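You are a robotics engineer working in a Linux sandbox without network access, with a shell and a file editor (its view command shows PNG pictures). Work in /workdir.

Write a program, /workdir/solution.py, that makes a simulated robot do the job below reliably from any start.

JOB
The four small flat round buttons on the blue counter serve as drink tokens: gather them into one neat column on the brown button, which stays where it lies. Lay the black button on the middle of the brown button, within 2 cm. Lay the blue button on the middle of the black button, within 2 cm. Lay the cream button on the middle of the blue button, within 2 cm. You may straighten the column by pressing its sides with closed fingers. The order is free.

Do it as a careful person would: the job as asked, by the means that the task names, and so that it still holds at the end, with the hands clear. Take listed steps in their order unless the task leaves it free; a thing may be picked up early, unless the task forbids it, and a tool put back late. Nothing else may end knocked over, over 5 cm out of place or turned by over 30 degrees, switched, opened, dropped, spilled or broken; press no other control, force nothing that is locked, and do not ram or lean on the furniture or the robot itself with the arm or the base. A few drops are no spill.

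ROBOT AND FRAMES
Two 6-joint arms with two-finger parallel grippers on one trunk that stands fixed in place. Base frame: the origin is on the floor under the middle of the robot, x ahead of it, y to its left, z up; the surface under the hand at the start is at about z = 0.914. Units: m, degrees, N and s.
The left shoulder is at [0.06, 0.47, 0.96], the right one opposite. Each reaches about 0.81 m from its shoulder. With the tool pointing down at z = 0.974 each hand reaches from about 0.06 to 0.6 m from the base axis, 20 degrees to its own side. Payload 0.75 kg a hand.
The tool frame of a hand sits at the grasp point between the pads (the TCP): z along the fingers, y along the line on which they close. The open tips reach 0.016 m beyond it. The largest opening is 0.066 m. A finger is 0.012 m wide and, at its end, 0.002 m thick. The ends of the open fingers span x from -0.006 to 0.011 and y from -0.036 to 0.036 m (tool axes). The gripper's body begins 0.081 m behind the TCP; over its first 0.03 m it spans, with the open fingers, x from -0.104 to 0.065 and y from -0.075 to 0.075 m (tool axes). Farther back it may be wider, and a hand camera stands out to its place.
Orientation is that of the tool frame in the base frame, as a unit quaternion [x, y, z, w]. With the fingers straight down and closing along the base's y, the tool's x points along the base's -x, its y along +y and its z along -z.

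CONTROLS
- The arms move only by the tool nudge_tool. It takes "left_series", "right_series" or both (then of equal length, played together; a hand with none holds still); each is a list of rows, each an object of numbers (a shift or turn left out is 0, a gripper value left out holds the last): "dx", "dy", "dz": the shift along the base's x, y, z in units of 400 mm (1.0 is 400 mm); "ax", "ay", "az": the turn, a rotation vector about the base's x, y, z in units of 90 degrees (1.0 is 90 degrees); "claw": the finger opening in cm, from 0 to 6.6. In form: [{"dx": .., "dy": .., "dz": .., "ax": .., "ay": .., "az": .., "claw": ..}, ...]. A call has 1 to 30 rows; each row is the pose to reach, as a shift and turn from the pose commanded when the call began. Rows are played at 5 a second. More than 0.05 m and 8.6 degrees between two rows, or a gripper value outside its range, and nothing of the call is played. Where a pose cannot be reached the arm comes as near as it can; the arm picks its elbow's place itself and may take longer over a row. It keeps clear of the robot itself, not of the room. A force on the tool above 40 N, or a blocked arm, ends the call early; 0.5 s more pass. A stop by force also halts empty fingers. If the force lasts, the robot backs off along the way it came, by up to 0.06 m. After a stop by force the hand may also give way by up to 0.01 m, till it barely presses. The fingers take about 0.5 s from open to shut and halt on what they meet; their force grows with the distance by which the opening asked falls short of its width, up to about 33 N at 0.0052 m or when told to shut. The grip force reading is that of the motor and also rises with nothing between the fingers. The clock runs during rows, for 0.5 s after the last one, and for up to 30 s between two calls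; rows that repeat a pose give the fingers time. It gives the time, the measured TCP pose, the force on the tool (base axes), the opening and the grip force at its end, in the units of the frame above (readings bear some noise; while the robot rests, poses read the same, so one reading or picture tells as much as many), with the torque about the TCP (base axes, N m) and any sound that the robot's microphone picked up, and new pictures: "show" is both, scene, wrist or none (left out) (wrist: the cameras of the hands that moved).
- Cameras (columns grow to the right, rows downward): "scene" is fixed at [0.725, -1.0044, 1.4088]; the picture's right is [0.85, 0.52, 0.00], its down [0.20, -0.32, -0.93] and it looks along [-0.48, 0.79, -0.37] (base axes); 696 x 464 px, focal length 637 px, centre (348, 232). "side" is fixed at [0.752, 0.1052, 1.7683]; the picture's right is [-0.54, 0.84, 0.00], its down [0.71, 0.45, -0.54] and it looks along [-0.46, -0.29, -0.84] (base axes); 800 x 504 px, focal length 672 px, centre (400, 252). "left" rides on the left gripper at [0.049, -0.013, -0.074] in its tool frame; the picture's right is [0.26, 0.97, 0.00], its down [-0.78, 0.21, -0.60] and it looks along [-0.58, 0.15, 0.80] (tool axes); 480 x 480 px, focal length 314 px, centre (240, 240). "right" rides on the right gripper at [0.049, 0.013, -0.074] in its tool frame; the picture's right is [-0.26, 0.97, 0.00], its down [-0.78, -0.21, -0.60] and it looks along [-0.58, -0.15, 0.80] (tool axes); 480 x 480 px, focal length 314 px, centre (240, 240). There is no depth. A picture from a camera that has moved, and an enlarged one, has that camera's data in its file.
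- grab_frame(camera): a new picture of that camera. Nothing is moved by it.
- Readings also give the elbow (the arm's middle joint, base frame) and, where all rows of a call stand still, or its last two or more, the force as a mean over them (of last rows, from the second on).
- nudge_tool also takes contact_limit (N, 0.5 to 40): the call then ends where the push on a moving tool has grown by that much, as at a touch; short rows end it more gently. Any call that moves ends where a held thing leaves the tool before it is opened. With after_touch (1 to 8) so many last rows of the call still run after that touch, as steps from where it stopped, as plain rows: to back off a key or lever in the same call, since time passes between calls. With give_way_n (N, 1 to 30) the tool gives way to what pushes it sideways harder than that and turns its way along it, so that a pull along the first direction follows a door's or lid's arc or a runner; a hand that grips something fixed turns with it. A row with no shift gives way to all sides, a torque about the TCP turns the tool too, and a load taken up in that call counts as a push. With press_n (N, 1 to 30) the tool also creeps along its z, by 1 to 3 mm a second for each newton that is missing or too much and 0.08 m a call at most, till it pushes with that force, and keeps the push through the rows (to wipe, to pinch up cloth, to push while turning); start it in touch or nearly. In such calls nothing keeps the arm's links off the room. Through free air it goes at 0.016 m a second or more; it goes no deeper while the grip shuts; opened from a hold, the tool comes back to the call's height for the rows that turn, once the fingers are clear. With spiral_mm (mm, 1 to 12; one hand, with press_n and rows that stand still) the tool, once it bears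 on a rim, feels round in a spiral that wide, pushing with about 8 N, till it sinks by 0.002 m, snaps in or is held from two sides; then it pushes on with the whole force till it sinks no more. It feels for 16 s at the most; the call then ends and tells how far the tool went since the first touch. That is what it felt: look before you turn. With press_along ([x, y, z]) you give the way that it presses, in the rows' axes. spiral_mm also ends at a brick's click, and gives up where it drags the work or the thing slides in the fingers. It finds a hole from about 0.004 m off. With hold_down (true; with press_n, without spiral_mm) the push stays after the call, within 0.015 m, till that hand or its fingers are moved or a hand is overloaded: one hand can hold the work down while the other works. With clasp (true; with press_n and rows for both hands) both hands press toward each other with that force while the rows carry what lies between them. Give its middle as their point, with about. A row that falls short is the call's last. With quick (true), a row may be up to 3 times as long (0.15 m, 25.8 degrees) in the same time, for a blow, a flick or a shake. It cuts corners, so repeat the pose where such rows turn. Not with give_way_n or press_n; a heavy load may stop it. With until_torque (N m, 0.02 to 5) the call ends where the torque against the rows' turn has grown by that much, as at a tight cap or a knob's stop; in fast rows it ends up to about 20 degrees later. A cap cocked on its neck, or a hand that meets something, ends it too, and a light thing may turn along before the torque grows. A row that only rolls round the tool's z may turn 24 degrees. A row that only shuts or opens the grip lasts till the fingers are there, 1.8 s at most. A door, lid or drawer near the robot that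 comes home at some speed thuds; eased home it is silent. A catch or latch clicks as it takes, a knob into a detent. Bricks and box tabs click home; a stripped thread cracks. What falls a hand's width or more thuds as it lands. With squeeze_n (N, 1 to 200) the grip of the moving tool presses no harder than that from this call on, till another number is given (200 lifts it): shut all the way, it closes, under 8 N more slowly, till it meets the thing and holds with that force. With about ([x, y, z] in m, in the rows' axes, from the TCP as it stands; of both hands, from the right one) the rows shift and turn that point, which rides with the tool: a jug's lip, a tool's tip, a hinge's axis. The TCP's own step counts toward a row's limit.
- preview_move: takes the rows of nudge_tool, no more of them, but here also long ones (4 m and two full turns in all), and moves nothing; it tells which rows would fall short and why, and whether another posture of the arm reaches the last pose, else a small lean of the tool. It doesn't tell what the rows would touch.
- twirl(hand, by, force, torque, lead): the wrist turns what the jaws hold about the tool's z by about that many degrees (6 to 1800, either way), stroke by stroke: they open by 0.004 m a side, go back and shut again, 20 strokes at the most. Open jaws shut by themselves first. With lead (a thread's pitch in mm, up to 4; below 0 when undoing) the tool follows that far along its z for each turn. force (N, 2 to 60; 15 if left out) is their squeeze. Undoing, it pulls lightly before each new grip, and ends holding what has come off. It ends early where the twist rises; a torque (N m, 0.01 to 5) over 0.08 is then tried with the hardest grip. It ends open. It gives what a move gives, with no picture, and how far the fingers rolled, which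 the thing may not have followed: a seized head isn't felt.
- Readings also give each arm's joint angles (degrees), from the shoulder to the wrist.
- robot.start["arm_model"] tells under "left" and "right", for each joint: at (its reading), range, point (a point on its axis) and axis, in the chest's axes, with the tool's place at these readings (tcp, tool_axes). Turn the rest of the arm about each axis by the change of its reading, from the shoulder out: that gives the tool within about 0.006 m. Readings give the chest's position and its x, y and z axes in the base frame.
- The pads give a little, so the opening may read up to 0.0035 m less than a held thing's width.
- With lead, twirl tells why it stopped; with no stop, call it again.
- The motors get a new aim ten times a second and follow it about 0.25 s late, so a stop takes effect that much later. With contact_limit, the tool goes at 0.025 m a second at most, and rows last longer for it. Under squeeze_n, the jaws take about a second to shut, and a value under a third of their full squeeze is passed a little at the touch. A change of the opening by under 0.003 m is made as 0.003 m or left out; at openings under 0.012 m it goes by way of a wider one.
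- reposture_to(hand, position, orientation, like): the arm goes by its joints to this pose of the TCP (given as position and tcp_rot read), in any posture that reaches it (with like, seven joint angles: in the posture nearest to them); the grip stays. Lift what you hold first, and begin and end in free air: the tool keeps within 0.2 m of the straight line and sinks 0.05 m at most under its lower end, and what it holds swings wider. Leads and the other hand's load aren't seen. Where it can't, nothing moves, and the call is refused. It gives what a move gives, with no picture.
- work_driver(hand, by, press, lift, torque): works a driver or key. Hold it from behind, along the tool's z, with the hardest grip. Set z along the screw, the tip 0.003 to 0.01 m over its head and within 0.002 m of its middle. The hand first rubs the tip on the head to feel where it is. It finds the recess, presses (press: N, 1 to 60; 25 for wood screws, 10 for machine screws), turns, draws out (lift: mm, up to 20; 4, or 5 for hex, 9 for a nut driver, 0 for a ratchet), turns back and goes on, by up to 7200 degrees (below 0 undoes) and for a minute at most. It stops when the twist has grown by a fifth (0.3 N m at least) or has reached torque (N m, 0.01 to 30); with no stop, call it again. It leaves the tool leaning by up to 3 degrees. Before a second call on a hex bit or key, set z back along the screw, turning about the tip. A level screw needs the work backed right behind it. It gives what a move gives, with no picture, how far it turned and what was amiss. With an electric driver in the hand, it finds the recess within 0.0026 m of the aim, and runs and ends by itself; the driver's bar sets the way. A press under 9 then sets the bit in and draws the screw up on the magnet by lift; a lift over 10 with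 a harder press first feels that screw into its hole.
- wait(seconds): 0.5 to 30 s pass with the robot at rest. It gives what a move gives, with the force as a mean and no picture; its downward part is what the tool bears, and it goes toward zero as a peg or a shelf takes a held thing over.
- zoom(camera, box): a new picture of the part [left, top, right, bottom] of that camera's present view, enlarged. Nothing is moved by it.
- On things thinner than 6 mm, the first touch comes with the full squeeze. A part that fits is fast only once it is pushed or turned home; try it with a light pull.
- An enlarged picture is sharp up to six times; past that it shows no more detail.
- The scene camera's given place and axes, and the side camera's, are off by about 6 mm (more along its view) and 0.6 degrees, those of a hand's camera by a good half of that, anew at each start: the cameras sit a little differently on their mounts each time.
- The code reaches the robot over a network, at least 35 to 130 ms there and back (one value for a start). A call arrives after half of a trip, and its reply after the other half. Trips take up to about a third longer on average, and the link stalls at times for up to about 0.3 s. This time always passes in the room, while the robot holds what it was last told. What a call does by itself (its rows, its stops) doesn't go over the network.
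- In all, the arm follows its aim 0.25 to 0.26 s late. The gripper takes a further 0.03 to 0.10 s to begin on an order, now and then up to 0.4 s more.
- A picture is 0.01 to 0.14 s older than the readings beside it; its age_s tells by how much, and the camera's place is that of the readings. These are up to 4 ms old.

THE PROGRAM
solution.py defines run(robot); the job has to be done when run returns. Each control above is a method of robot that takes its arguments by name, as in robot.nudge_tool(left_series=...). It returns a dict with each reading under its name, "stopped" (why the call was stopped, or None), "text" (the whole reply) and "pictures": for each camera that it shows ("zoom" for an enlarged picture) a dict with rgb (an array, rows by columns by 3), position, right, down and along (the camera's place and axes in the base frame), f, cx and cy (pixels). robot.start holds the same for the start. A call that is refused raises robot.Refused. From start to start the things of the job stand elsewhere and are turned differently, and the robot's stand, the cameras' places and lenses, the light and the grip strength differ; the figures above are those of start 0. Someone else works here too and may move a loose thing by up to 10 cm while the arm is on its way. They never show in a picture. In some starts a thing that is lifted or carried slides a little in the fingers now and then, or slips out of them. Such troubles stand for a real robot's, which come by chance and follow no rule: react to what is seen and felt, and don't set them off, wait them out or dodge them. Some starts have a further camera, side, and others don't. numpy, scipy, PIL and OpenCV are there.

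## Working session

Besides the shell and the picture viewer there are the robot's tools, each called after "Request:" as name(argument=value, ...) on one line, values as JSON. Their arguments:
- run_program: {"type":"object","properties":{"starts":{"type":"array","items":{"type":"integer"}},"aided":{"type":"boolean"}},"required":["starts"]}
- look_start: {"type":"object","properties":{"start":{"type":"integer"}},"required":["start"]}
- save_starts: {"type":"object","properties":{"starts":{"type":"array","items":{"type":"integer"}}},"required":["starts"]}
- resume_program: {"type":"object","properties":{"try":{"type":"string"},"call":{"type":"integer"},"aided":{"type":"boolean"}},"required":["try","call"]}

Start 0 reads:
t: 0.0
left_position: [0.2682, 0.1101, 1.1026]
left_tcp_rot: [0.001, 1.0, 0.005, -0.003]
left_force: [0.4, 0.0, 0.9]
left_moment: [-0.08, -0.04, 0.05]
left_width: 0.066
left_grasp_force: 0.1
left_joint angles: [59.9, 12.9, 0.0, 65.0, 0.1, 102.8, 59.8]
left_elbow: [0.1229, 0.3621, 1.2392]
right_position: [0.3406, -0.7039, 1.0956]
right_tcp_rot: [0.001, 1.0, 0.01, -0.015]
right_force: [0.9, -0.1, -0.5]
right_moment: [-0.01, 0.0, -0.06]
right_width: 0.066
right_grasp_force: 0.1
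right_joint angles: [-39.7, 3.0, 0.0, 79.5, -0.2, 99.6, -39.7]
right_elbow: [0.118, -0.5179, 1.256]
chest position: [-0.0001, 0.0001, 0.96]
chest axes: [[1.0, 0.0, 0.0], [0.0, 1.0, 0.0], [0.0, 0.0, 1.0]]
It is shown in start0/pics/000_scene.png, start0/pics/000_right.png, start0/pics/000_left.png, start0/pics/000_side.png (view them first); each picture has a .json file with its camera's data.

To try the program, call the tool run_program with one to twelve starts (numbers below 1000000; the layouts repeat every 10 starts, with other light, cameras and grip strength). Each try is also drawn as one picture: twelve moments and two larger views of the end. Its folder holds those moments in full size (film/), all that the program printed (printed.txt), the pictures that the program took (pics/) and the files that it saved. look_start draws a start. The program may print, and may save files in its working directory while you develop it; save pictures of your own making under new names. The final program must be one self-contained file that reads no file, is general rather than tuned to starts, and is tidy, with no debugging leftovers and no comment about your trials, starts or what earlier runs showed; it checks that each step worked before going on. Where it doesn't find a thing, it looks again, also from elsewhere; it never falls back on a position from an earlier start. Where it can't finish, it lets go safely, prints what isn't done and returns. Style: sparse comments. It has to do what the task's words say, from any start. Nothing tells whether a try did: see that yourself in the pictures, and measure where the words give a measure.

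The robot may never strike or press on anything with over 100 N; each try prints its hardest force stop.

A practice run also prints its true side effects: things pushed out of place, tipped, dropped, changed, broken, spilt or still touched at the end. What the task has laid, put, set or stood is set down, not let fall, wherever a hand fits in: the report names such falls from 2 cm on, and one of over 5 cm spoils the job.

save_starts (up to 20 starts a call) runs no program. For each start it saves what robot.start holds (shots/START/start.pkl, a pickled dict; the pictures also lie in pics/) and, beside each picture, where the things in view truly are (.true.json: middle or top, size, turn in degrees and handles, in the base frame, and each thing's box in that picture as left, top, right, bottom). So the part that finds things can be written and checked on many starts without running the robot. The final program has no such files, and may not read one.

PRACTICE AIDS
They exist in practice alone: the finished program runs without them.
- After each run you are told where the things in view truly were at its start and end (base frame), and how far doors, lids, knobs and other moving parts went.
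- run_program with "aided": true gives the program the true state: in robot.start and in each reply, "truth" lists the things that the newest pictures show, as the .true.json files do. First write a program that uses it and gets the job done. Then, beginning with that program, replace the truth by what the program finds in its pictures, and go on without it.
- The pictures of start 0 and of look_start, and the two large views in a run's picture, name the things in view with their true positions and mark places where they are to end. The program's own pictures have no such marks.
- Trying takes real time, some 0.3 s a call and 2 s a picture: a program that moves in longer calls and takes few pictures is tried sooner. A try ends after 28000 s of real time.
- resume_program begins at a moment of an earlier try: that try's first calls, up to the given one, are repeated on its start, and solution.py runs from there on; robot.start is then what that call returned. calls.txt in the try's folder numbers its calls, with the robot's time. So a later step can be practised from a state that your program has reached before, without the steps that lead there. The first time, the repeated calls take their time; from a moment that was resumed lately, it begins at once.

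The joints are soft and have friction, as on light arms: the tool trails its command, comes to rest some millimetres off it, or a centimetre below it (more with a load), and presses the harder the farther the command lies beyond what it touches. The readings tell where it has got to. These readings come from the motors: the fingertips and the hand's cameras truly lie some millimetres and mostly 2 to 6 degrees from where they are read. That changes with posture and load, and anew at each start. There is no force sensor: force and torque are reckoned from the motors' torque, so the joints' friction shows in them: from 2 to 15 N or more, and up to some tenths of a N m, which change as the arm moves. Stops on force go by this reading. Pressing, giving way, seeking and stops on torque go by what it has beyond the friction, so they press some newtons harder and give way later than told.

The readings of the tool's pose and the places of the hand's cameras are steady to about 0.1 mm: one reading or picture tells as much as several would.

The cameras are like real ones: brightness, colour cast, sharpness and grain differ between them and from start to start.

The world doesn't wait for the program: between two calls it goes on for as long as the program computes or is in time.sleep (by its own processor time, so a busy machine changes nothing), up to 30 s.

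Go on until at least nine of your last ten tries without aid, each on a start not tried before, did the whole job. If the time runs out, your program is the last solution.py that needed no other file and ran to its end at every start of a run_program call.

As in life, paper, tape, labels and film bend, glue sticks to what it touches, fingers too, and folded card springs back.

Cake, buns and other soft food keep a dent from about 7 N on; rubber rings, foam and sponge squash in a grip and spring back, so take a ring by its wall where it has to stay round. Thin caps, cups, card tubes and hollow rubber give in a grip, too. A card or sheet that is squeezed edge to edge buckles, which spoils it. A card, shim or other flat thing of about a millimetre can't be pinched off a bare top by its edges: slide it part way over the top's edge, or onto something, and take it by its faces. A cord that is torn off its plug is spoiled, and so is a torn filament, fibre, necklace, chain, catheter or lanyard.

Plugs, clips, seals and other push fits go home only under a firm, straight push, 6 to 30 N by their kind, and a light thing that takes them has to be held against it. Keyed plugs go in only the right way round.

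```bash
cd /workdir; ls -laR . | head -50; for f in start0/pics/*.json; do echo $f; cat $f; echo; done; nproc; free -g; python3 -V; pip list 2>/dev/null
```

```text
.:
total 16
drwxr-xr-x  4 agent agent 4096 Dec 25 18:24 .
drwxr-xr-x 22 root  root  4096 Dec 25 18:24 ..
drwxr-xr-x  2 agent agent 4096 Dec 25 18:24 pics
drwxr-xr-x  3 agent agent 4096 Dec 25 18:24 start0

./pics:
total 8
drwxr-xr-x 2 agent agent 4096 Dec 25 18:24 .
drwxr-xr-x 4 agent agent 4096 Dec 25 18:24 ..

./start0:
total 12
drwxr-xr-x 3 agent agent 4096 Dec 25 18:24 .
drwxr-xr-x 4 agent agent 4096 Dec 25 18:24 ..
drwxr-xr-x 2 agent agent 4096 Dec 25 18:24 pics

./start0/pics:
total 1888
drwxr-xr-x 2 agent agent   4096 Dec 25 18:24 .
drwxr-xr-x 3 agent agent   4096 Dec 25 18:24 ..
-rw-r--r-- 1 agent agent    198 Jan  1  1970 000_left.json
-rw-r--r-- 1 agent agent 336419 Jan  1  1970 000_left.png
-rw-r--r-- 1 agent agent    199 Jan  1  1970 000_right.json
-rw-r--r-- 1 agent agent 350118 Jan  1  1970 000_right.png
-rw-r--r-- 1 agent agent    196 Jan  1  1970 000_scene.json
-rw-r--r-- 1 agent agent 594562 Jan  1  1970 000_scene.png
-rw-r--r-- 1 agent agent    197 Jan  1  1970 000_side.json
-rw-r--r-- 1 agent agent 615910 Jan  1  1970 000_side.png
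start0/pics/000_left.json
{"position": [0.2193, 0.0972, 1.1787], "right": [-0.2522, 0.9676, 0.0112], "down": [0.7809, 0.1967, 0.5929], "along": [0.5715, 0.1583, -0.8052], "f": 313.6, "cx": 240.0, "cy": 240.0, "age_s": 0.048}
start0/pics/000_right.json
{"position": [0.2947, -0.6923, 1.1715], "right": [0.2593, 0.9657, 0.0128], "down": [0.7932, -0.2205, 0.5677], "along": [0.5511, -0.137, -0.8231], "f": 313.6, "cx": 240.0, "cy": 240.0, "age_s": 0.038}
start0/pics/000_scene.json
{"position": [0.725, -1.0044, 1.4088], "right": [0.8536, 0.521, 0.0], "down": [0.1951, -0.3196, -0.9273], "along": [-0.4831, 0.7915, -0.3744], "f": 637.4, "cx": 348.0, "cy": 232.0, "age_s": 0.097}
start0/pics/000_side.json
{"position": [0.752, 0.1052, 1.7683], "right": [-0.5364, 0.8439, 0.0], "down": [0.7087, 0.4505, -0.5429], "along": [-0.4582, -0.2912, -0.8398], "f": 671.9, "cx": 400.0, "cy": 252.0, "age_s": 0.117}
2
               total        used        free      shared  buff/cache   available
Mem:               3           0           3           0           0           3
Swap:              0           0           0
Python 3.13.15
```

View /workdir/start0/pics/000_scene.png

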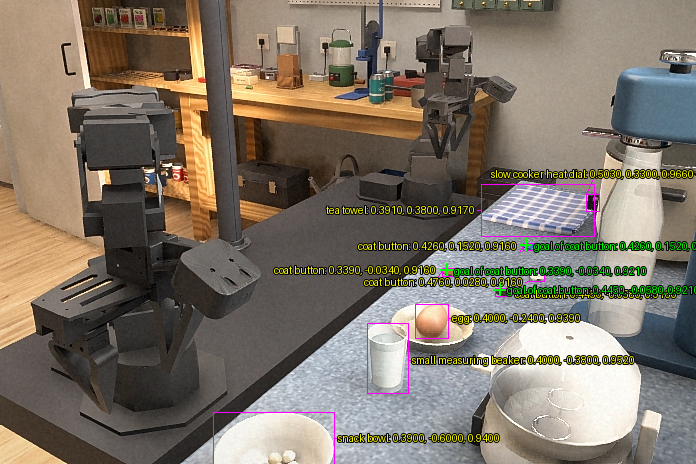

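View /workdir/start0/pics/000_right.png

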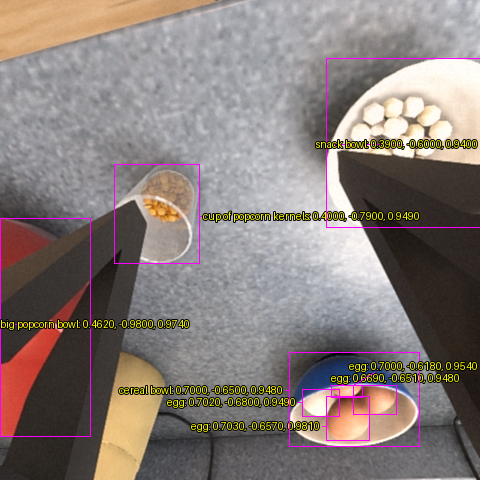

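View /workdir/start0/pics/000_left.png

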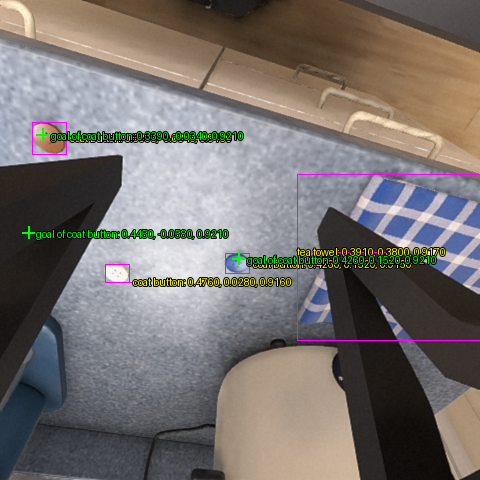

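View /workdir/start0/pics/000_side.png

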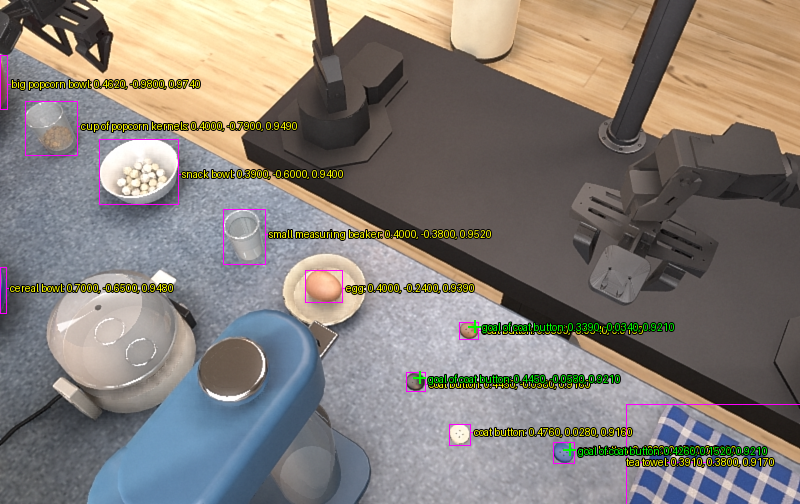

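Request:
save_starts(starts=[0,1,2,3,4,5,6,7,8,9,10,11,12,13,14,15,16,17,18,19])

```text
shots/0: start.pkl, pics/000_scene.true.json, pics/000_right.true.json, pics/000_left.true.json, pics/000_side.true.json
shots/1: start.pkl, pics/000_scene.true.json, pics/000_right.true.json, pics/000_left.true.json, pics/000_side.true.json
shots/2: start.pkl, pics/000_scene.true.json, pics/000_right.true.json, pics/000_left.true.json, pics/000_side.true.json
shots/3: start.pkl, pics/000_scene.true.json, pics/000_right.true.json, pics/000_left.true.json, pics/000_side.true.json
shots/4: start.pkl, pics/000_scene.true.json, pics/000_right.true.json, pics/000_left.true.json, pics/000_side.true.json
shots/5: start.pkl, pics/000_scene.true.json, pics/000_right.true.json, pics/000_left.true.json, pics/000_side.true.json
shots/6: start.pkl, pics/000_scene.true.json, pics/000_right.true.json, pics/000_left.true.json, pics/000_side.true.json
shots/7: start.pkl, pics/000_scene.true.json, pics/000_right.true.json, pics/000_left.true.json, pics/000_side.true.json
shots/8: start.pkl, pics/000_scene.true.json, pics/000_right.true.json, pics/000_left.true.json, pics/000_side.true.json
shots/9: start.pkl, pics/000_scene.true.json, pics/000_right.true.json, pics/000_left.true.json, pics/000_side.true.json
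shots/10: start.pkl, pics/000_scene.true.json, pics/000_right.true.json, pics/000_left.true.json, pics/000_side.true.json
shots/11: start.pkl, pics/000_scene.true.json, pics/000_right.true.json, pics/000_left.true.json, pics/000_side.true.json
shots/12: start.pkl, pics/000_scene.true.json, pics/000_right.true.json, pics/000_left.true.json, pics/000_side.true.json
shots/13: start.pkl, pics/000_scene.true.json, pics/000_right.true.json, pics/000_left.true.json, pics/000_side.true.json
shots/14: start.pkl, pics/000_scene.true.json, pics/000_right.true.json, pics/000_left.true.json, pics/000_side.true.json
shots/15: start.pkl, pics/000_scene.true.json, pics/000_right.true.json, pics/000_left.true.json, pics/000_side.true.json
shots/16: start.pkl, pics/000_scene.true.json, pics/000_right.true.json, pics/000_left.true.json, pics/000_side.true.json
shots/17: start.pkl, pics/000_scene.true.json, pics/000_right.true.json, pics/000_left.true.json, pics/000_side.true.json
shots/18: start.pkl, pics/000_scene.true.json, pics/000_right.true.json, pics/000_left.true.json, pics/000_side.true.json
shots/19: start.pkl, pics/000_scene.true.json, pics/000_right.true.json, pics/000_left.true.json, pics/000_side.true.json
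```

```bash
cd /workdir; ls -R shots/0; cat shots/0/pics/000_side.true.json; echo; python3 -c "
import pickle,pprint
s=pickle.load(open('shots/0/start.pkl','rb'))
for k,v in s.items():
    if k=='pictures':
        for c,p in v.items(): print(c,{a:(b if a!='rgb' else b.shape) for a,b in p.items()})
    else:
        print(k, end=': '); pprint.pprint(v,width=200)
"; python3 -c "import cv2,scipy,numpy;print(cv2.__version__,scipy.__version__,numpy.__version__)"; python3 -c "import matplotlib"; python3 -c "import sklearn"; python3 -c "import torch"; which gcc
```

```text
shots/0:
pics
start.pkl

shots/0/pics:
000_left.json
000_left.png
000_left.true.json
000_right.json
000_right.png
000_right.true.json
000_scene.json
000_scene.png
000_scene.true.json
000_side.json
000_side.png
000_side.true.json
{"time_s": 0.0, "things": [{"name": "coat button", "centre": [0.445, -0.058, 0.916], "size": [0.026, 0.026, 0.004], "yaw": 11.0, "tilt": 0, "foot_top_z": [0.914, 0.918], "box": [406, 372, 425, 391]}, {"name": "coat button", "centre": [0.339, -0.034, 0.916], "size": [0.026, 0.026, 0.004], "yaw": -119.0, "tilt": 0, "foot_top_z": [0.914, 0.918], "box": [459, 322, 478, 339]}, {"name": "coat button", "centre": [0.426, 0.152, 0.916], "size": [0.026, 0.026, 0.004], "yaw": -105.0, "tilt": 0, "foot_top_z": [0.914, 0.918], "box": [553, 442, 574, 463]}, {"name": "coat button", "centre": [0.476, 0.028, 0.916], "size": [0.026, 0.026, 0.004], "yaw": -112.0, "tilt": 0, "foot_top_z": [0.914, 0.918], "box": [449, 424, 470, 445]}, {"name": "cup of popcorn kernels", "centre": [0.4, -0.79, 0.949], "size": [0.06, 0.057, 0.07], "yaw": 90.0, "tilt": 0, "foot_top_z": [0.914, 0.984], "box": [25, 101, 77, 155]}, {"name": "snack bowl", "centre": [0.39, -0.6, 0.94], "size": [0.12, 0.114, 0.051], "yaw": 90.0,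 "tilt": 0, "foot_top_z": [0.914, 0.965], "box": [99, 139, 178, 204]}, {"name": "big popcorn bowl", "centre": [0.462, -0.98, 0.974], "size": [0.25, 0.238, 0.121], "yaw": 90.0, "tilt": 0, "foot_top_z": [0.914, 1.035], "box": [0, 55, 7, 109]}, {"name": "slow cooker heat dial", "centre": [0.503, 0.33, 0.966], "handles": [[0.504, 0.33, 0.966]], "moves": "turns", "axis": [-1.0, 0.0, 0.0], "pivot": [0.513, 0.33, 0.966], "now": 210.0, "shut_open": [210.0, 0.0]}, {"name": "tea towel", "centre": [0.391, 0.38, 0.917], "corners": [[0.294, 0.515, 0.915], [0.293, 0.242, 0.915], [0.483, 0.244, 0.916], [0.486, 0.518, 0.915]], "top_z": 0.93, "own_corners": [[0.486, 0.518, 0.915], [0.48, 0.519, 0.917], [0.48, 0.509, 0.918], [0.483, 0.507, 0.919]], "lies_open": 0.27, "box": [626, 404, 800, 504]}, {"name": "small measuring beaker", "centre": [0.4, -0.38, 0.952], "size": [0.052, 0.049, 0.075], "yaw": 90.0, "tilt": 0, "foot_top_z": [0.914, 0.989], "box": [223, 209, 265, 264]}, {"name": "egg", "centre": [0.669, -0.651, 0.948], "size": [0.056, 0.043, 0.041], "yaw": -161.0, "tilt": 36, "foot_top_z": [0.911, 0.985]}, {"name": "egg", "centre": [0.703, -0.657, 0.981], "size": [0.056, 0.043, 0.042], "yaw": -42.0, "tilt": 1, "foot_top_z": [0.959, 1.003]}, {"name": "egg", "centre": [0.702, -0.68, 0.949], "size": [0.056, 0.042, 0.041], "yaw": 89.0, "tilt": 37, "foot_top_z": [0.913, 0.985]}, {"name": "cereal bowl", "centre": [0.7, -0.65, 0.948], "size": [0.15, 0.148, 0.068], "yaw": 90.0, "tilt": 0, "foot_top_z": [0.914, 0.982], "box": [0, 267, 6, 313]}, {"name": "egg", "centre": [0.7, -0.618, 0.954], "size": [0.056, 0.043, 0.042], "yaw": -33.0, "tilt": 17, "foot_top_z": [0.924, 0.984]}, {"name": "egg", "centre": [0.4, -0.24, 0.939], "size": [0.056, 0.043, 0.042], "yaw": 90.0, "tilt": 0, "foot_top_z": [0.918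, 0.96], "box": [305, 270, 342, 302]}]}
stopped: None
text: ('t: 0.0\n'
 'left_position: [0.2682, 0.1101, 1.1026]\n'
 'left_tcp_rot: [0.001, 1.0, 0.005, -0.003]\n'
 'left_force: [0.4, 0.0, 0.9]\n'
 'left_moment: [-0.08, -0.04, 0.05]\n'
 'left_width: 0.066\n'
 'left_grasp_force: 0.1\n'
 'left_joint angles: [59.9, 12.9, 0.0, 65.0, 0.1, 102.8, 59.8]\n'
 'left_elbow: [0.1229, 0.3621, 1.2392]\n'
 'right_position: [0.3406, -0.7039, 1.0956]\n'
 'right_tcp_rot: [0.001, 1.0, 0.01, -0.015]\n'
 'right_force: [0.9, -0.1, -0.5]\n'
 'right_moment: [-0.01, 0.0, -0.06]\n'
 'right_width: 0.066\n'
 'right_grasp_force: 0.1\n'
 'right_joint angles: [-39.7, 3.0, 0.0, 79.5, -0.2, 99.6, -39.7]\n'
 'right_elbow: [0.118, -0.5179, 1.256]\n'
 'chest position: [-0.0001, 0.0001, 0.96]\n'
 'chest axes: [[1.0, 0.0, 0.0], [0.0, 1.0, 0.0], [0.0, 0.0, 1.0]]')
t: 0.0
left_position: [0.2682, 0.1101, 1.1026]
left_tcp_rot: [0.001, 1.0, 0.005, -0.003]
left_force: [0.4, 0.0, 0.9]
left_moment: [-0.08, -0.04, 0.05]
left_width: 0.066
left_grasp_force: 0.1
left_joint angles: [59.9, 12.9, 0.0, 65.0, 0.1, 102.8, 59.8]
left_elbow: [0.1229, 0.3621, 1.2392]
right_position: [0.3406, -0.7039, 1.0956]
right_tcp_rot: [0.001, 1.0, 0.01, -0.015]
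right_force: [0.9, -0.1, -0.5]
right_moment: [-0.01, 0.0, -0.06]
right_width: 0.066
right_grasp_force: 0.1
right_joint angles: [-39.7, 3.0, 0.0, 79.5, -0.2, 99.6, -39.7]
right_elbow: [0.118, -0.5179, 1.256]
chest position: [-0.0001, 0.0001, 0.96]
chest axes: [[1.0, 0.0, 0.0], [0.0, 1.0, 0.0], [0.0, 0.0, 1.0]]
scene {'position': array([ 0.725 , -1.0044,  1.4088]), 'right': array([0.8536, 0.521 , 0.    ]), 'down': array([ 0.1951, -0.3196, -0.9273]), 'along': array([-0.4831,  0.7915, -0.3744]), 'f': 637.4, 'cx': 348.0, 'cy': 232.0, 'age_s': 0.097, 'rgb': (464, 696, 3)}
right {'position': array([ 0.2947, -0.6923,  1.1715]), 'right': array([0.2593, 0.9657, 0.0128]), 'down': array([ 0.7932, -0.2205,  0.5677]), 'along': array([ 0.5511, -0.137 , -0.8231]), 'f': 313.6, 'cx': 240.0, 'cy': 240.0, 'age_s': 0.038, 'rgb': (480, 480, 3)}
left {'position': array([0.2193, 0.0972, 1.1787]), 'right': array([-0.2522,  0.9676,  0.0112]), 'down': array([0.7809, 0.1967, 0.5929]), 'along': array([ 0.5715,  0.1583, -0.8052]), 'f': 313.6, 'cx': 240.0, 'cy': 240.0, 'age_s': 0.048, 'rgb': (480, 480, 3)}
side {'position': array([0.752 , 0.1052, 1.7683]), 'right': array([-0.5364,  0.8439,  0.    ]), 'down': array([ 0.7087,  0.4505, -0.5429]), 'along': array([-0.4582, -0.2912, -0.8398]), 'f': 671.9, 'cx': 400.0, 'cy': 252.0, 'age_s': 0.117, 'rgb': (504, 800, 3)}
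arm_model: {'left': {'at': [59.95, 12.88, 0.0, 64.96, 0.06, 102.84, 59.77],
          'axis': [[0.0, 0.0, -1.0], [0.8655, 0.5008, 0.0], [0.0, 0.0, 0.0], [0.8655, 0.5008, 0.0], [-0.4896, 0.8461, -0.2107], [0.8657, 0.5006, -0.001], [0.0067, -0.0097, 0.9999]],
          'point': [[0.06, 0.47, -0.0481], [0.06, 0.47, 0.0], [0.06, 0.47, 0.0], [0.1226, 0.3619, 0.2792], [0.2205, 0.1927, 0.3213], [0.2694, 0.1081, 0.3424], [0.2687, 0.1091, 0.2377]],
          'range': [[-175.0, 175.0], [-104.0, 70.0], [0.0, 0.0], [2.0, 178.0], [-175.0, 175.0], [-105.0, 126.0], [-175.0, 175.0]],
          'slides': [False, False, False, False, False, False, False],
          'tcp': [0.2682, 0.11, 0.1427],
          'tool_axes': [[-1.0, 0.0025, 0.006], [0.0025, 1.0, 0.0097], [-0.0059, 0.0097, -0.9999]]},
 'right': {'at': [-39.74, 3.04, 0.0, 79.52, -0.16, 99.57, -39.69],
           'axis': [[0.0, 0.0, 1.0], [0.6393, 0.7689, 0.0], [0.0, 0.0, 0.0], [0.6393, 0.7689, 0.0], [0.7625, -0.6339, 0.1294], [0.6396, 0.7687, -0.0027], [-0.0304, 0.0218, -0.9993]],
           'point': [[0.06, -0.47, -0.048], [0.06, -0.47, 0.0], [0.06, -0.47, 0.0], [0.118, -0.5182, 0.2964], [0.2705, -0.645, 0.3223], [0.3467, -0.7084, 0.3352], [0.3435, -0.7061, 0.2306]],
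           'range': [[-175.0, 175.0], [-104.0, 70.0], [0.0, 0.0], [2.0, 178.0], [-175.0, 175.0], [-105.0, 126.0], [-175.0, 175.0]],
           'slides': [False, False, False, False, False, False, False],
           'tcp': [0.3407, -0.704, 0.1356],
           'tool_axes': [[-0.9996, 0.0017, 0.0297], [0.0024, 0.9998, 0.0217], [-0.0296, 0.0218, -0.9993]]}}
4.12.0 1.16.1 2.3.5Traceback (most recent call last):
  File "<string>", line 1, in <module>
    import matplotlib
ModuleNotFoundError: No module named 'matplotlib'
Traceback (most recent call last):
  File "<string>", line 1, in <module>
    import sklearn
ModuleNotFoundError: No module named 'sklearn'
Traceback (most recent call last):
  File "<string>", line 1, in <module>
    import torch
ModuleNotFoundError: No module named 'torch'
which: no gcc in (/usr/local/sbin:/usr/local/bin:/usr/sbin:/usr/bin:/sbin:/bin)
```

```bash
cd /workdir; mkdir -p tools view; cat > tools/summ.py <<'E'
import pickle,json,glob,numpy as np,cv2
for s in range(20):
    st=pickle.load(open(f'shots/{s}/start.pkl','rb'))
    print('start',s,st['left_position'],st['right_position'],st['chest position'],[ (c,np.round(p['position'],2).tolist(),p['f'],p['rgb'].shape[:2]) for c,p in st['pictures'].items() if c in('scene','side')], st['pictures']['left']['f'], st['arm_model']['left']['point'][1])
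    seen={}
    for f in glob.glob(f'shots/{s}/pics/*.true.json'):
        c=f.split('_')[-1].split('.')[0]
        for t in json.load(open(f))['things']:
            k=(t['name'],tuple(t['centre']))
            seen.setdefault(k,[t,[]])
            if 'box' in t: seen[k][1].append(c)
    for k,(t,cs) in seen.items():
        if 'button' in k[0] : print('   ',k,t.get('size'),cs)
    if s<10:
      print('     others',[(k[0],k[1][:2]) for k in seen if 'button' not in k[0] and abs(k[1][1])<0.5])
E
python3 tools/summ.py
```

```text
start 0 [0.2682, 0.1101, 1.1026] [0.3406, -0.7039, 1.0956] [-0.0001, 0.0001, 0.96] [('scene', [0.72, -1.0, 1.41], 637.4, (464, 696)), ('side', [0.75, 0.11, 1.77], 671.9, (504, 800))] 313.6 [0.06, 0.47, 0.0]
    ('coat button', (0.445, -0.058, 0.916)) [0.026, 0.026, 0.004] ['side', 'scene']
    ('coat button', (0.339, -0.034, 0.916)) [0.026, 0.026, 0.004] ['side', 'scene', 'left']
    ('coat button', (0.426, 0.152, 0.916)) [0.026, 0.026, 0.004] ['side', 'scene', 'left']
    ('coat button', (0.476, 0.028, 0.916)) [0.026, 0.026, 0.004] ['side', 'scene', 'left']
     others [('slow cooker heat dial', (0.503, 0.33)), ('tea towel', (0.391, 0.38)), ('small measuring beaker', (0.4, -0.38)), ('egg', (0.4, -0.24))]
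start 1 [0.3047, 0.1811, 1.0693] [0.3596, -0.677, 1.0561] [0.0, -0.0001, 0.9599] [('scene', [-0.23, 0.44, 1.39], 637.4, (464, 696)), ('side', [0.42, -0.93, 1.66], 692.4, (504, 800))] 313.6 [0.06, 0.47, 0.0]
    ('coat button', (0.422, -0.067, 0.916)) [0.026, 0.026, 0.004] ['side', 'scene']
    ('coat button', (0.328, 0.046, 0.916)) [0.026, 0.026, 0.004] ['side', 'scene', 'left']
    ('coat button', (0.406, 0.182, 0.916)) [0.026, 0.026, 0.004] ['side', 'scene', 'left']
    ('coat button', (0.482, 0.074, 0.916)) [0.026, 0.026, 0.004] ['side', 'scene']
    ('egg cooker start button', (0.533, -0.388, 0.936)) None ['scene']
     others [('slow cooker heat dial', (0.503, 0.33)), ('tea towel', (0.391, 0.38)), ('small measuring beaker', (0.4, -0.38))]
start 2 [0.3071, 0.1756, 1.0699] [0.2657, -0.1158, 1.0691] [0.0, 0.0, 0.9601] [('scene', [0.7, -0.52, 1.21], 637.4, (464, 696)), ('side', [0.82, 0.03, 1.53], 661.4, (504, 800))] 313.6 [0.06, 0.47, 0.0]
    ('coat button', (0.417, -0.065, 0.916)) [0.026, 0.026, 0.004] ['side', 'scene', 'right']
    ('coat button', (0.388, 0.065, 0.916)) [0.026, 0.026, 0.004] ['side', 'scene']
    ('coat button', (0.463, 0.137, 0.916)) [0.026, 0.026, 0.004] ['side', 'scene', 'left']
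    ('coat button', (0.479, 0.004, 0.916)) [0.026, 0.026, 0.004] ['side', 'scene', 'right']
     others [('egg', (0.4, -0.24)), ('egg dish', (0.4, -0.24)), ('slow cooker heat dial', (0.503, 0.33)), ('tea towel', (0.391, 0.38)), ('small measuring beaker', (0.4, -0.38)), ('soda flask', (0.625, -0.1)), ('slow cooker lid', (0.633, 0.33)), ('soda maker sealing collar', (0.613, -0.1)), ('slow cooker', (0.633, 0.33)), ('linen top drawer', (0.513, 0.311)), ('canning drawer', (0.513, -0.172))]
start 3 [0.2769, 0.0868, 1.0972] [0.3272, -0.7178, 1.0563] [0.0, 0.0002, 0.9601] [('scene', [0.61, -1.09, 1.37], 637.4, (464, 696)), ('side', [0.66, 0.23, 1.7], 692.4, (504, 800))] 313.6 [0.06, 0.47, 0.0]
    ('coat button', (0.45, -0.135, 0.916)) [0.026, 0.026, 0.004] ['side', 'scene']
    ('coat button', (0.312, 0.023, 0.916)) [0.026, 0.026, 0.004] ['side', 'scene', 'left']
    ('coat button', (0.438, 0.106, 0.916)) [0.026, 0.026, 0.004] ['side', 'scene', 'left']
    ('coat button', (0.468, 0.004, 0.916)) [0.026, 0.026, 0.004] ['side', 'scene', 'left']
     others [('slow cooker heat dial', (0.503, 0.33)), ('small measuring beaker', (0.4, -0.38)), ('tea towel', (0.391, 0.38)), ('egg', (0.4, -0.24)), ('egg dish', (0.4, -0.24))]
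start 4 [0.2799, 0.2174, 1.1431] [0.3781, -0.6471, 1.0532] [0.0, 0.0001, 0.96] [('scene', [0.51, -1.37, 1.56], 637.4, (464, 696)), ('side', [-0.14, -1.14, 1.74], 692.4, (504, 800))] 313.6 [0.06, 0.47, 0.0]
    ('coat button', (0.456, 0.003, 0.916)) [0.026, 0.026, 0.004] ['side', 'scene']
    ('coat button', (0.422, 0.12, 0.916)) [0.026, 0.026, 0.004] ['side', 'scene', 'left']
    ('coat button', (0.481, 0.231, 0.916)) [0.026, 0.026, 0.004] ['side', 'scene', 'left']
    ('coat button', (0.576, 0.122, 0.916)) [0.026, 0.026, 0.004] ['side', 'scene', 'left']
     others [('slow cooker heat dial', (0.503, 0.43)), ('tea towel', (0.391, 0.48)), ('small measuring beaker', (0.4, -0.28))]
start 5 [0.2678, 0.1129, 1.069] [0.3068, -0.1772, 1.1218] [0.0, 0.0, 0.96] [('scene', [0.55, 0.57, 1.3], 637.4, (464, 696)), ('side', [0.74, -0.14, 1.59], 667.7, (504, 800))] 313.6 [0.06, 0.47, 0.0]
    ('coat button', (0.465, -0.097, 0.916)) [0.026, 0.026, 0.004] ['side', 'scene', 'right']
    ('coat button', (0.397, -0.028, 0.916)) [0.026, 0.026, 0.004] ['side', 'scene', 'right']
    ('coat button', (0.456, 0.102, 0.916)) [0.026, 0.026, 0.004] ['side', 'scene', 'left']
    ('coat button', (0.489, -0.022, 0.916)) [0.026, 0.026, 0.004] ['side', 'scene']
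    ('soda maker gas button', (0.65, -0.2, 1.313)) None ['side']
     others [('tea towel', (0.391, 0.28)), ('egg', (0.4, -0.34)), ('slow cooker heat dial', (0.503, 0.23)), ('egg dish', (0.4, -0.34)), ('soda maker sealing collar', (0.613, -0.2)), ('soda flask', (0.625, -0.2)), ('small measuring beaker', (0.4, -0.48)), ('slow cooker lid', (0.633, 0.23)), ('slow cooker', (0.633, 0.23)), ('linen top drawer', (0.513, 0.211)), ('soda maker', (0.68, -0.2))]
start 6 [0.3105, 0.1705, 1.0696] [0.3602, -0.6766, 1.057] [0.0001, -0.0, 0.96] [('scene', [-0.24, 0.4, 1.27], 637.4, (464, 696)), ('side', [0.21, -0.96, 1.61], 522.4, (504, 800))] 313.6 [0.06, 0.47, 0.0]
    ('coat button', (0.47, -0.008, 0.916)) [0.026, 0.026, 0.004] ['side', 'scene']
    ('coat button', (0.375, 0.033, 0.916)) [0.026, 0.026, 0.004] ['side', 'scene', 'left']
    ('coat button', (0.463, 0.157, 0.916)) [0.026, 0.026, 0.004] ['side', 'scene', 'left']
    ('coat button', (0.553, 0.089, 0.916)) [0.026, 0.026, 0.004] ['side', 'scene', 'left']
    ('egg cooker start button', (0.533, -0.388, 0.936)) None ['scene']
     others [('slow cooker heat dial', (0.503, 0.33)), ('tea towel', (0.391, 0.38)), ('small measuring beaker', (0.4, -0.38))]
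start 7 [0.2885, 0.0315, 1.0674] [0.3416, -0.242, 1.0999] [0.0002, -0.0001, 0.9601] [('scene', [0.53, -0.78, 1.34], 637.4, (464, 696)), ('side', [0.85, -0.04, 1.61], 603.7, (504, 800))] 313.6 [0.06, 0.47, 0.0]
    ('coat button', (0.5, -0.26, 0.916)) [0.026, 0.026, 0.004] ['side', 'scene', 'right']
    ('coat button', (0.315, -0.144, 0.916)) [0.026, 0.026, 0.004] ['side', 'scene', 'right']
    ('coat button', (0.406, -0.001, 0.916)) [0.026, 0.026, 0.004] ['side', 'scene', 'left']
    ('coat button', (0.576, -0.171, 0.916)) [0.026, 0.026, 0.004] ['side', 'scene', 'right']
    ('soda maker gas button', (0.65, -0.3, 1.313)) None ['side', 'scene']
    ('egg cooker start button', (0.533, -0.588, 0.936)) None ['right']
     others [('tea towel', (0.391, 0.18)), ('egg', (0.4, -0.44)), ('slow cooker heat dial', (0.503, 0.13)), ('egg dish', (0.4, -0.44)), ('soda flask', (0.625, -0.3)), ('soda maker sealing collar', (0.613, -0.3)), ('slow cooker lid', (0.633, 0.13)), ('slow cooker', (0.633, 0.13)), ('soda maker', (0.68, -0.3)), ('linen top drawer', (0.513, 0.111))]
start 8 [0.4033, 0.3343, 1.0698] [0.3819, -0.6402, 1.0567] [-0.0, 0.0001, 0.96] [('scene', [-0.3, 0.47, 1.36], 637.4, (464, 696)), ('side', [-0.47, 0.3, 1.96], 692.4, (504, 800))] 313.6 [0.06, 0.47, 0.0]
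    ('coat button', (0.427, 0.002, 0.916)) [0.026, 0.026, 0.004] ['side', 'scene']
    ('coat button', (0.38, 0.178, 0.916)) [0.026, 0.026, 0.004] ['side', 'scene']
    ('coat button', (0.479, 0.197, 0.916)) [0.026, 0.026, 0.004] ['side', 'scene', 'left']
    ('coat button', (0.516, 0.103, 0.916)) [0.026, 0.026, 0.004] ['side', 'scene']
     others [('slow cooker heat dial', (0.503, 0.43)), ('tea towel', (0.391, 0.48)), ('slow cooker lid', (0.633, 0.43)), ('slow cooker', (0.633, 0.43)), ('linen top drawer', (0.513, 0.411))]
start 9 [0.2809, 0.0729, 1.099] [0.3115, -0.7344, 1.0555] [-0.0001, -0.0001, 0.9599] [('scene', [0.57, -1.17, 1.25], 637.4, (464, 696)), ('side', [0.69, 0.29, 1.71], 692.4, (504, 800))] 313.6 [0.06, 0.47, 0.0]
    ('coat button', (0.496, -0.177, 0.916)) [0.026, 0.026, 0.004] ['side', 'scene']
    ('coat button', (0.448, 0.046, 0.916)) [0.026, 0.026, 0.004] ['side', 'scene', 'left']
    ('coat button', (0.507, 0.134, 0.916)) [0.026, 0.026, 0.004] ['side', 'scene', 'left']
    ('coat button', (0.542, -0.125, 0.916)) [0.026, 0.026, 0.004] ['side', 'scene']
    ('egg cooker start button', (0.583, -0.438, 0.936)) None ['scene']
     others [('small measuring beaker', (0.45, -0.43)), ('tea towel', (0.441, 0.33)), ('slow cooker heat dial', (0.553, 0.28)), ('egg', (0.45, -0.29)), ('egg dish', (0.45, -0.29))]
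start 10 [0.3131, 0.1653, 1.0697] [0.2683, -0.1104, 1.0693] [0.0001, -0.0, 0.96] [('scene', [0.47, 0.68, 1.24], 637.4, (464, 696)), ('side', [0.78, 0.05, 1.56], 622.7, (504, 800))] 313.6 [0.06, 0.47, 0.0]
    ('coat button', (0.445, -0.058, 0.916)) [0.026, 0.026, 0.004] ['side', 'scene', 'right']
    ('coat button', (0.339, -0.034, 0.916)) [0.026, 0.026, 0.004] ['side', 'scene', 'right']
    ('coat button', (0.426, 0.152, 0.916)) [0.026, 0.026, 0.004] ['side', 'scene', 'left']
    ('coat button', (0.476, 0.028, 0.916)) [0.026, 0.026, 0.004] ['side', 'scene', 'right']
    ('egg cooker start button', (0.533, -0.388, 0.936)) None ['scene']
start 11 [0.3466, 0.2349, 1.0691] [0.2848, -0.0573, 1.0892] [0.0002, 0.0, 0.9601] [('scene', [-0.16, 0.55, 1.3], 637.4, (464, 696)), ('side', [0.84, 0.22, 1.47], 653.5, (504, 800))] 313.6 [0.06, 0.47, 0.0]
    ('coat button', (0.422, -0.067, 0.916)) [0.026, 0.026, 0.004] ['side', 'scene', 'right']
    ('coat button', (0.328, 0.046, 0.916)) [0.026, 0.026, 0.004] ['side', 'scene', 'right']
    ('coat button', (0.406, 0.182, 0.916)) [0.026, 0.026, 0.004] ['side', 'scene', 'left']
    ('coat button', (0.482, 0.074, 0.916)) [0.026, 0.026, 0.004] ['side', 'scene']
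    ('soda maker gas button', (0.65, -0.1, 1.313)) None ['scene']
start 12 [0.3098, 0.1714, 1.0698] [0.2652, -0.1173, 1.0691] [-0.0, 0.0002, 0.96] [('scene', [0.18, -0.62, 1.21], 637.4, (464, 696)), ('side', [0.83, 0.18, 1.48], 671.7, (504, 800))] 313.6 [0.06, 0.47, 0.0]
    ('coat button', (0.417, -0.065, 0.916)) [0.026, 0.026, 0.004] ['side', 'scene', 'right']
    ('coat button', (0.388, 0.065, 0.916)) [0.026, 0.026, 0.004] ['side', 'scene']
    ('coat button', (0.463, 0.137, 0.916)) [0.026, 0.026, 0.004] ['side', 'scene', 'left']
    ('coat button', (0.479, 0.004, 0.916)) [0.026, 0.026, 0.004] ['side', 'scene']
start 13 [0.2635, 0.1223, 1.0694] [0.277, -0.0871, 1.0686] [-0.0001, 0.0001, 0.96] [('scene', [0.14, 0.68, 1.23], 637.4, (464, 696)), ('side', [0.38, -0.6, 1.47], 692.4, (504, 800))] 313.6 [0.06, 0.47, 0.0]
    ('coat button', (0.45, -0.135, 0.916)) [0.026, 0.026, 0.004] ['side', 'scene', 'right']
    ('coat button', (0.312, 0.023, 0.916)) [0.026, 0.026, 0.004] ['side', 'scene', 'right', 'left']
    ('coat button', (0.438, 0.106, 0.916)) [0.026, 0.026, 0.004] ['side', 'scene', 'left']
    ('coat button', (0.468, 0.004, 0.916)) [0.026, 0.026, 0.004] ['side', 'scene', 'right', 'left']
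    ('egg cooker start button', (0.533, -0.388, 0.936)) None ['scene']
start 14 [0.3122, 0.279, 1.0963] [0.289, -0.0242, 1.0668] [-0.0, 0.0001, 0.9599] [('scene', [-0.2, 0.49, 1.19], 637.4, (464, 696)), ('side', [0.88, 0.16, 1.57], 618.8, (504, 800))] 313.6 [0.06, 0.47, 0.0]
    ('coat button', (0.456, 0.003, 0.916)) [0.026, 0.026, 0.004] ['side', 'scene', 'right']
    ('coat button', (0.422, 0.12, 0.916)) [0.026, 0.026, 0.004] ['side', 'scene']
    ('coat button', (0.481, 0.231, 0.916)) [0.026, 0.026, 0.004] ['side', 'scene', 'left']
    ('coat button', (0.576, 0.122, 0.916)) [0.026, 0.026, 0.004] ['side', 'scene', 'left']
    ('egg cooker start button', (0.533, -0.288, 0.936)) None ['scene']
start 15 [0.2777, 0.085, 1.1004] [0.3215, -0.7245, 1.0577] [0.0001, 0.0001, 0.96] [('scene', [0.51, -1.17, 1.24], 637.4, (464, 696)), ('side', [0.71, 0.28, 1.64], 692.4, (504, 800))] 313.6 [0.06, 0.47, 0.0]
    ('coat button', (0.465, -0.097, 0.916)) [0.026, 0.026, 0.004] ['side', 'scene']
    ('coat button', (0.397, -0.028, 0.916)) [0.026, 0.026, 0.004] ['side', 'scene']
    ('coat button', (0.456, 0.102, 0.916)) [0.026, 0.026, 0.004] ['side', 'scene', 'left']
    ('coat button', (0.489, -0.022, 0.916)) [0.026, 0.026, 0.004] ['side', 'scene']
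    ('egg cooker start button', (0.533, -0.488, 0.936)) None ['scene']
start 16 [0.3477, 0.233, 1.07] [0.3603, -0.6766, 1.0566] [-0.0001, -0.0001, 0.96] [('scene', [-0.42, 0.7, 1.43], 637.4, (464, 696)), ('side', [0.85, -0.09, 1.8], 643.5, (504, 800))] 313.6 [0.06, 0.47, 0.0]
    ('coat button', (0.47, -0.008, 0.916)) [0.026, 0.026, 0.004] ['side', 'scene']
    ('coat button', (0.375, 0.033, 0.916)) [0.026, 0.026, 0.004] ['side', 'scene']
    ('coat button', (0.463, 0.157, 0.916)) [0.026, 0.026, 0.004] ['side', 'scene', 'left']
    ('coat button', (0.553, 0.089, 0.916)) [0.026, 0.026, 0.004] ['side', 'scene']
    ('egg cooker start button', (0.533, -0.388, 0.936)) None ['scene']
start 17 [0.2903, 0.0145, 1.0673] [0.2986, -0.2934, 1.1455] [0.0001, -0.0001, 0.9601] [('scene', [0.41, -0.83, 1.26], 637.4, (464, 696)), ('side', [0.66, 0.17, 1.68], 692.4, (504, 800))] 313.6 [0.06, 0.47, 0.0]
    ('coat button', (0.5, -0.26, 0.916)) [0.026, 0.026, 0.004] ['side', 'scene', 'right']
    ('coat button', (0.315, -0.144, 0.916)) [0.026, 0.026, 0.004] ['side', 'scene', 'right', 'left']
    ('coat button', (0.406, -0.001, 0.916)) [0.026, 0.026, 0.004] ['side', 'scene', 'left']
    ('coat button', (0.576, -0.171, 0.916)) [0.026, 0.026, 0.004] ['side', 'scene', 'right']
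start 18 [0.4137, 0.3445, 1.0694] [0.382, -0.6407, 1.0569] [-0.0001, 0.0001, 0.9601] [('scene', [-0.35, 0.44, 1.32], 637.4, (464, 696)), ('side', [-0.04, 0.27, 1.82], 692.4, (504, 800))] 313.6 [0.06, 0.47, 0.0]
    ('coat button', (0.427, 0.002, 0.916)) [0.026, 0.026, 0.004] ['side', 'scene']
    ('coat button', (0.38, 0.178, 0.916)) [0.026, 0.026, 0.004] ['side', 'scene']
    ('coat button', (0.479, 0.197, 0.916)) [0.026, 0.026, 0.004] ['side', 'scene', 'left']
    ('coat button', (0.516, 0.103, 0.916)) [0.026, 0.026, 0.004] ['side', 'scene']
start 19 [0.2736, 0.0976, 1.0691] [0.3119, -0.7346, 1.0837] [0.0001, 0.0001, 0.96] [('scene', [0.67, -1.12, 1.34], 637.4, (464, 696)), ('side', [0.53, 0.45, 2.09], 632.3, (504, 800))] 313.6 [0.06, 0.47, 0.0]
    ('coat button', (0.496, -0.177, 0.916)) [0.026, 0.026, 0.004] ['side', 'scene']
    ('coat button', (0.448, 0.046, 0.916)) [0.026, 0.026, 0.004] ['side', 'scene', 'left']
    ('coat button', (0.507, 0.134, 0.916)) [0.026, 0.026, 0.004] ['side', 'scene', 'left']
    ('coat button', (0.542, -0.125, 0.916)) [0.026, 0.026, 0.004] ['side', 'scene']
    ('egg cooker start button', (0.583, -0.438, 0.936)) None ['scene']
```

```bash
cd /workdir; cat > tools/mont.py <<'E'
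import pickle,numpy as np,cv2
for cam,(w,h),cols,n in (('side',(640,403),3,12),('scene',(640,427),3,12),('left',(480,480),4,12),('right',(480,480),4,12)):
    ims=[]
    for s in range(n):
        st=pickle.load(open(f'shots/{s}/start.pkl','rb'))
        im=cv2.resize(st['pictures'][cam]['rgb'],(w,h),interpolation=cv2.INTER_AREA)[:,:,::-1].copy() if cam in st['pictures'] else np.zeros((h,w,3),np.uint8)
        cv2.putText(im,str(s),(5,25),0,0.9,(0,255,255),2); ims.append(im)
    cv2.imwrite(f'view/m_{cam}.jpg',np.vstack([np.hstack(ims[i:i+cols]) for i in range(0,n,cols)]),[1,92])
E
python3 tools/mont.py
```

```text
(no output)
```

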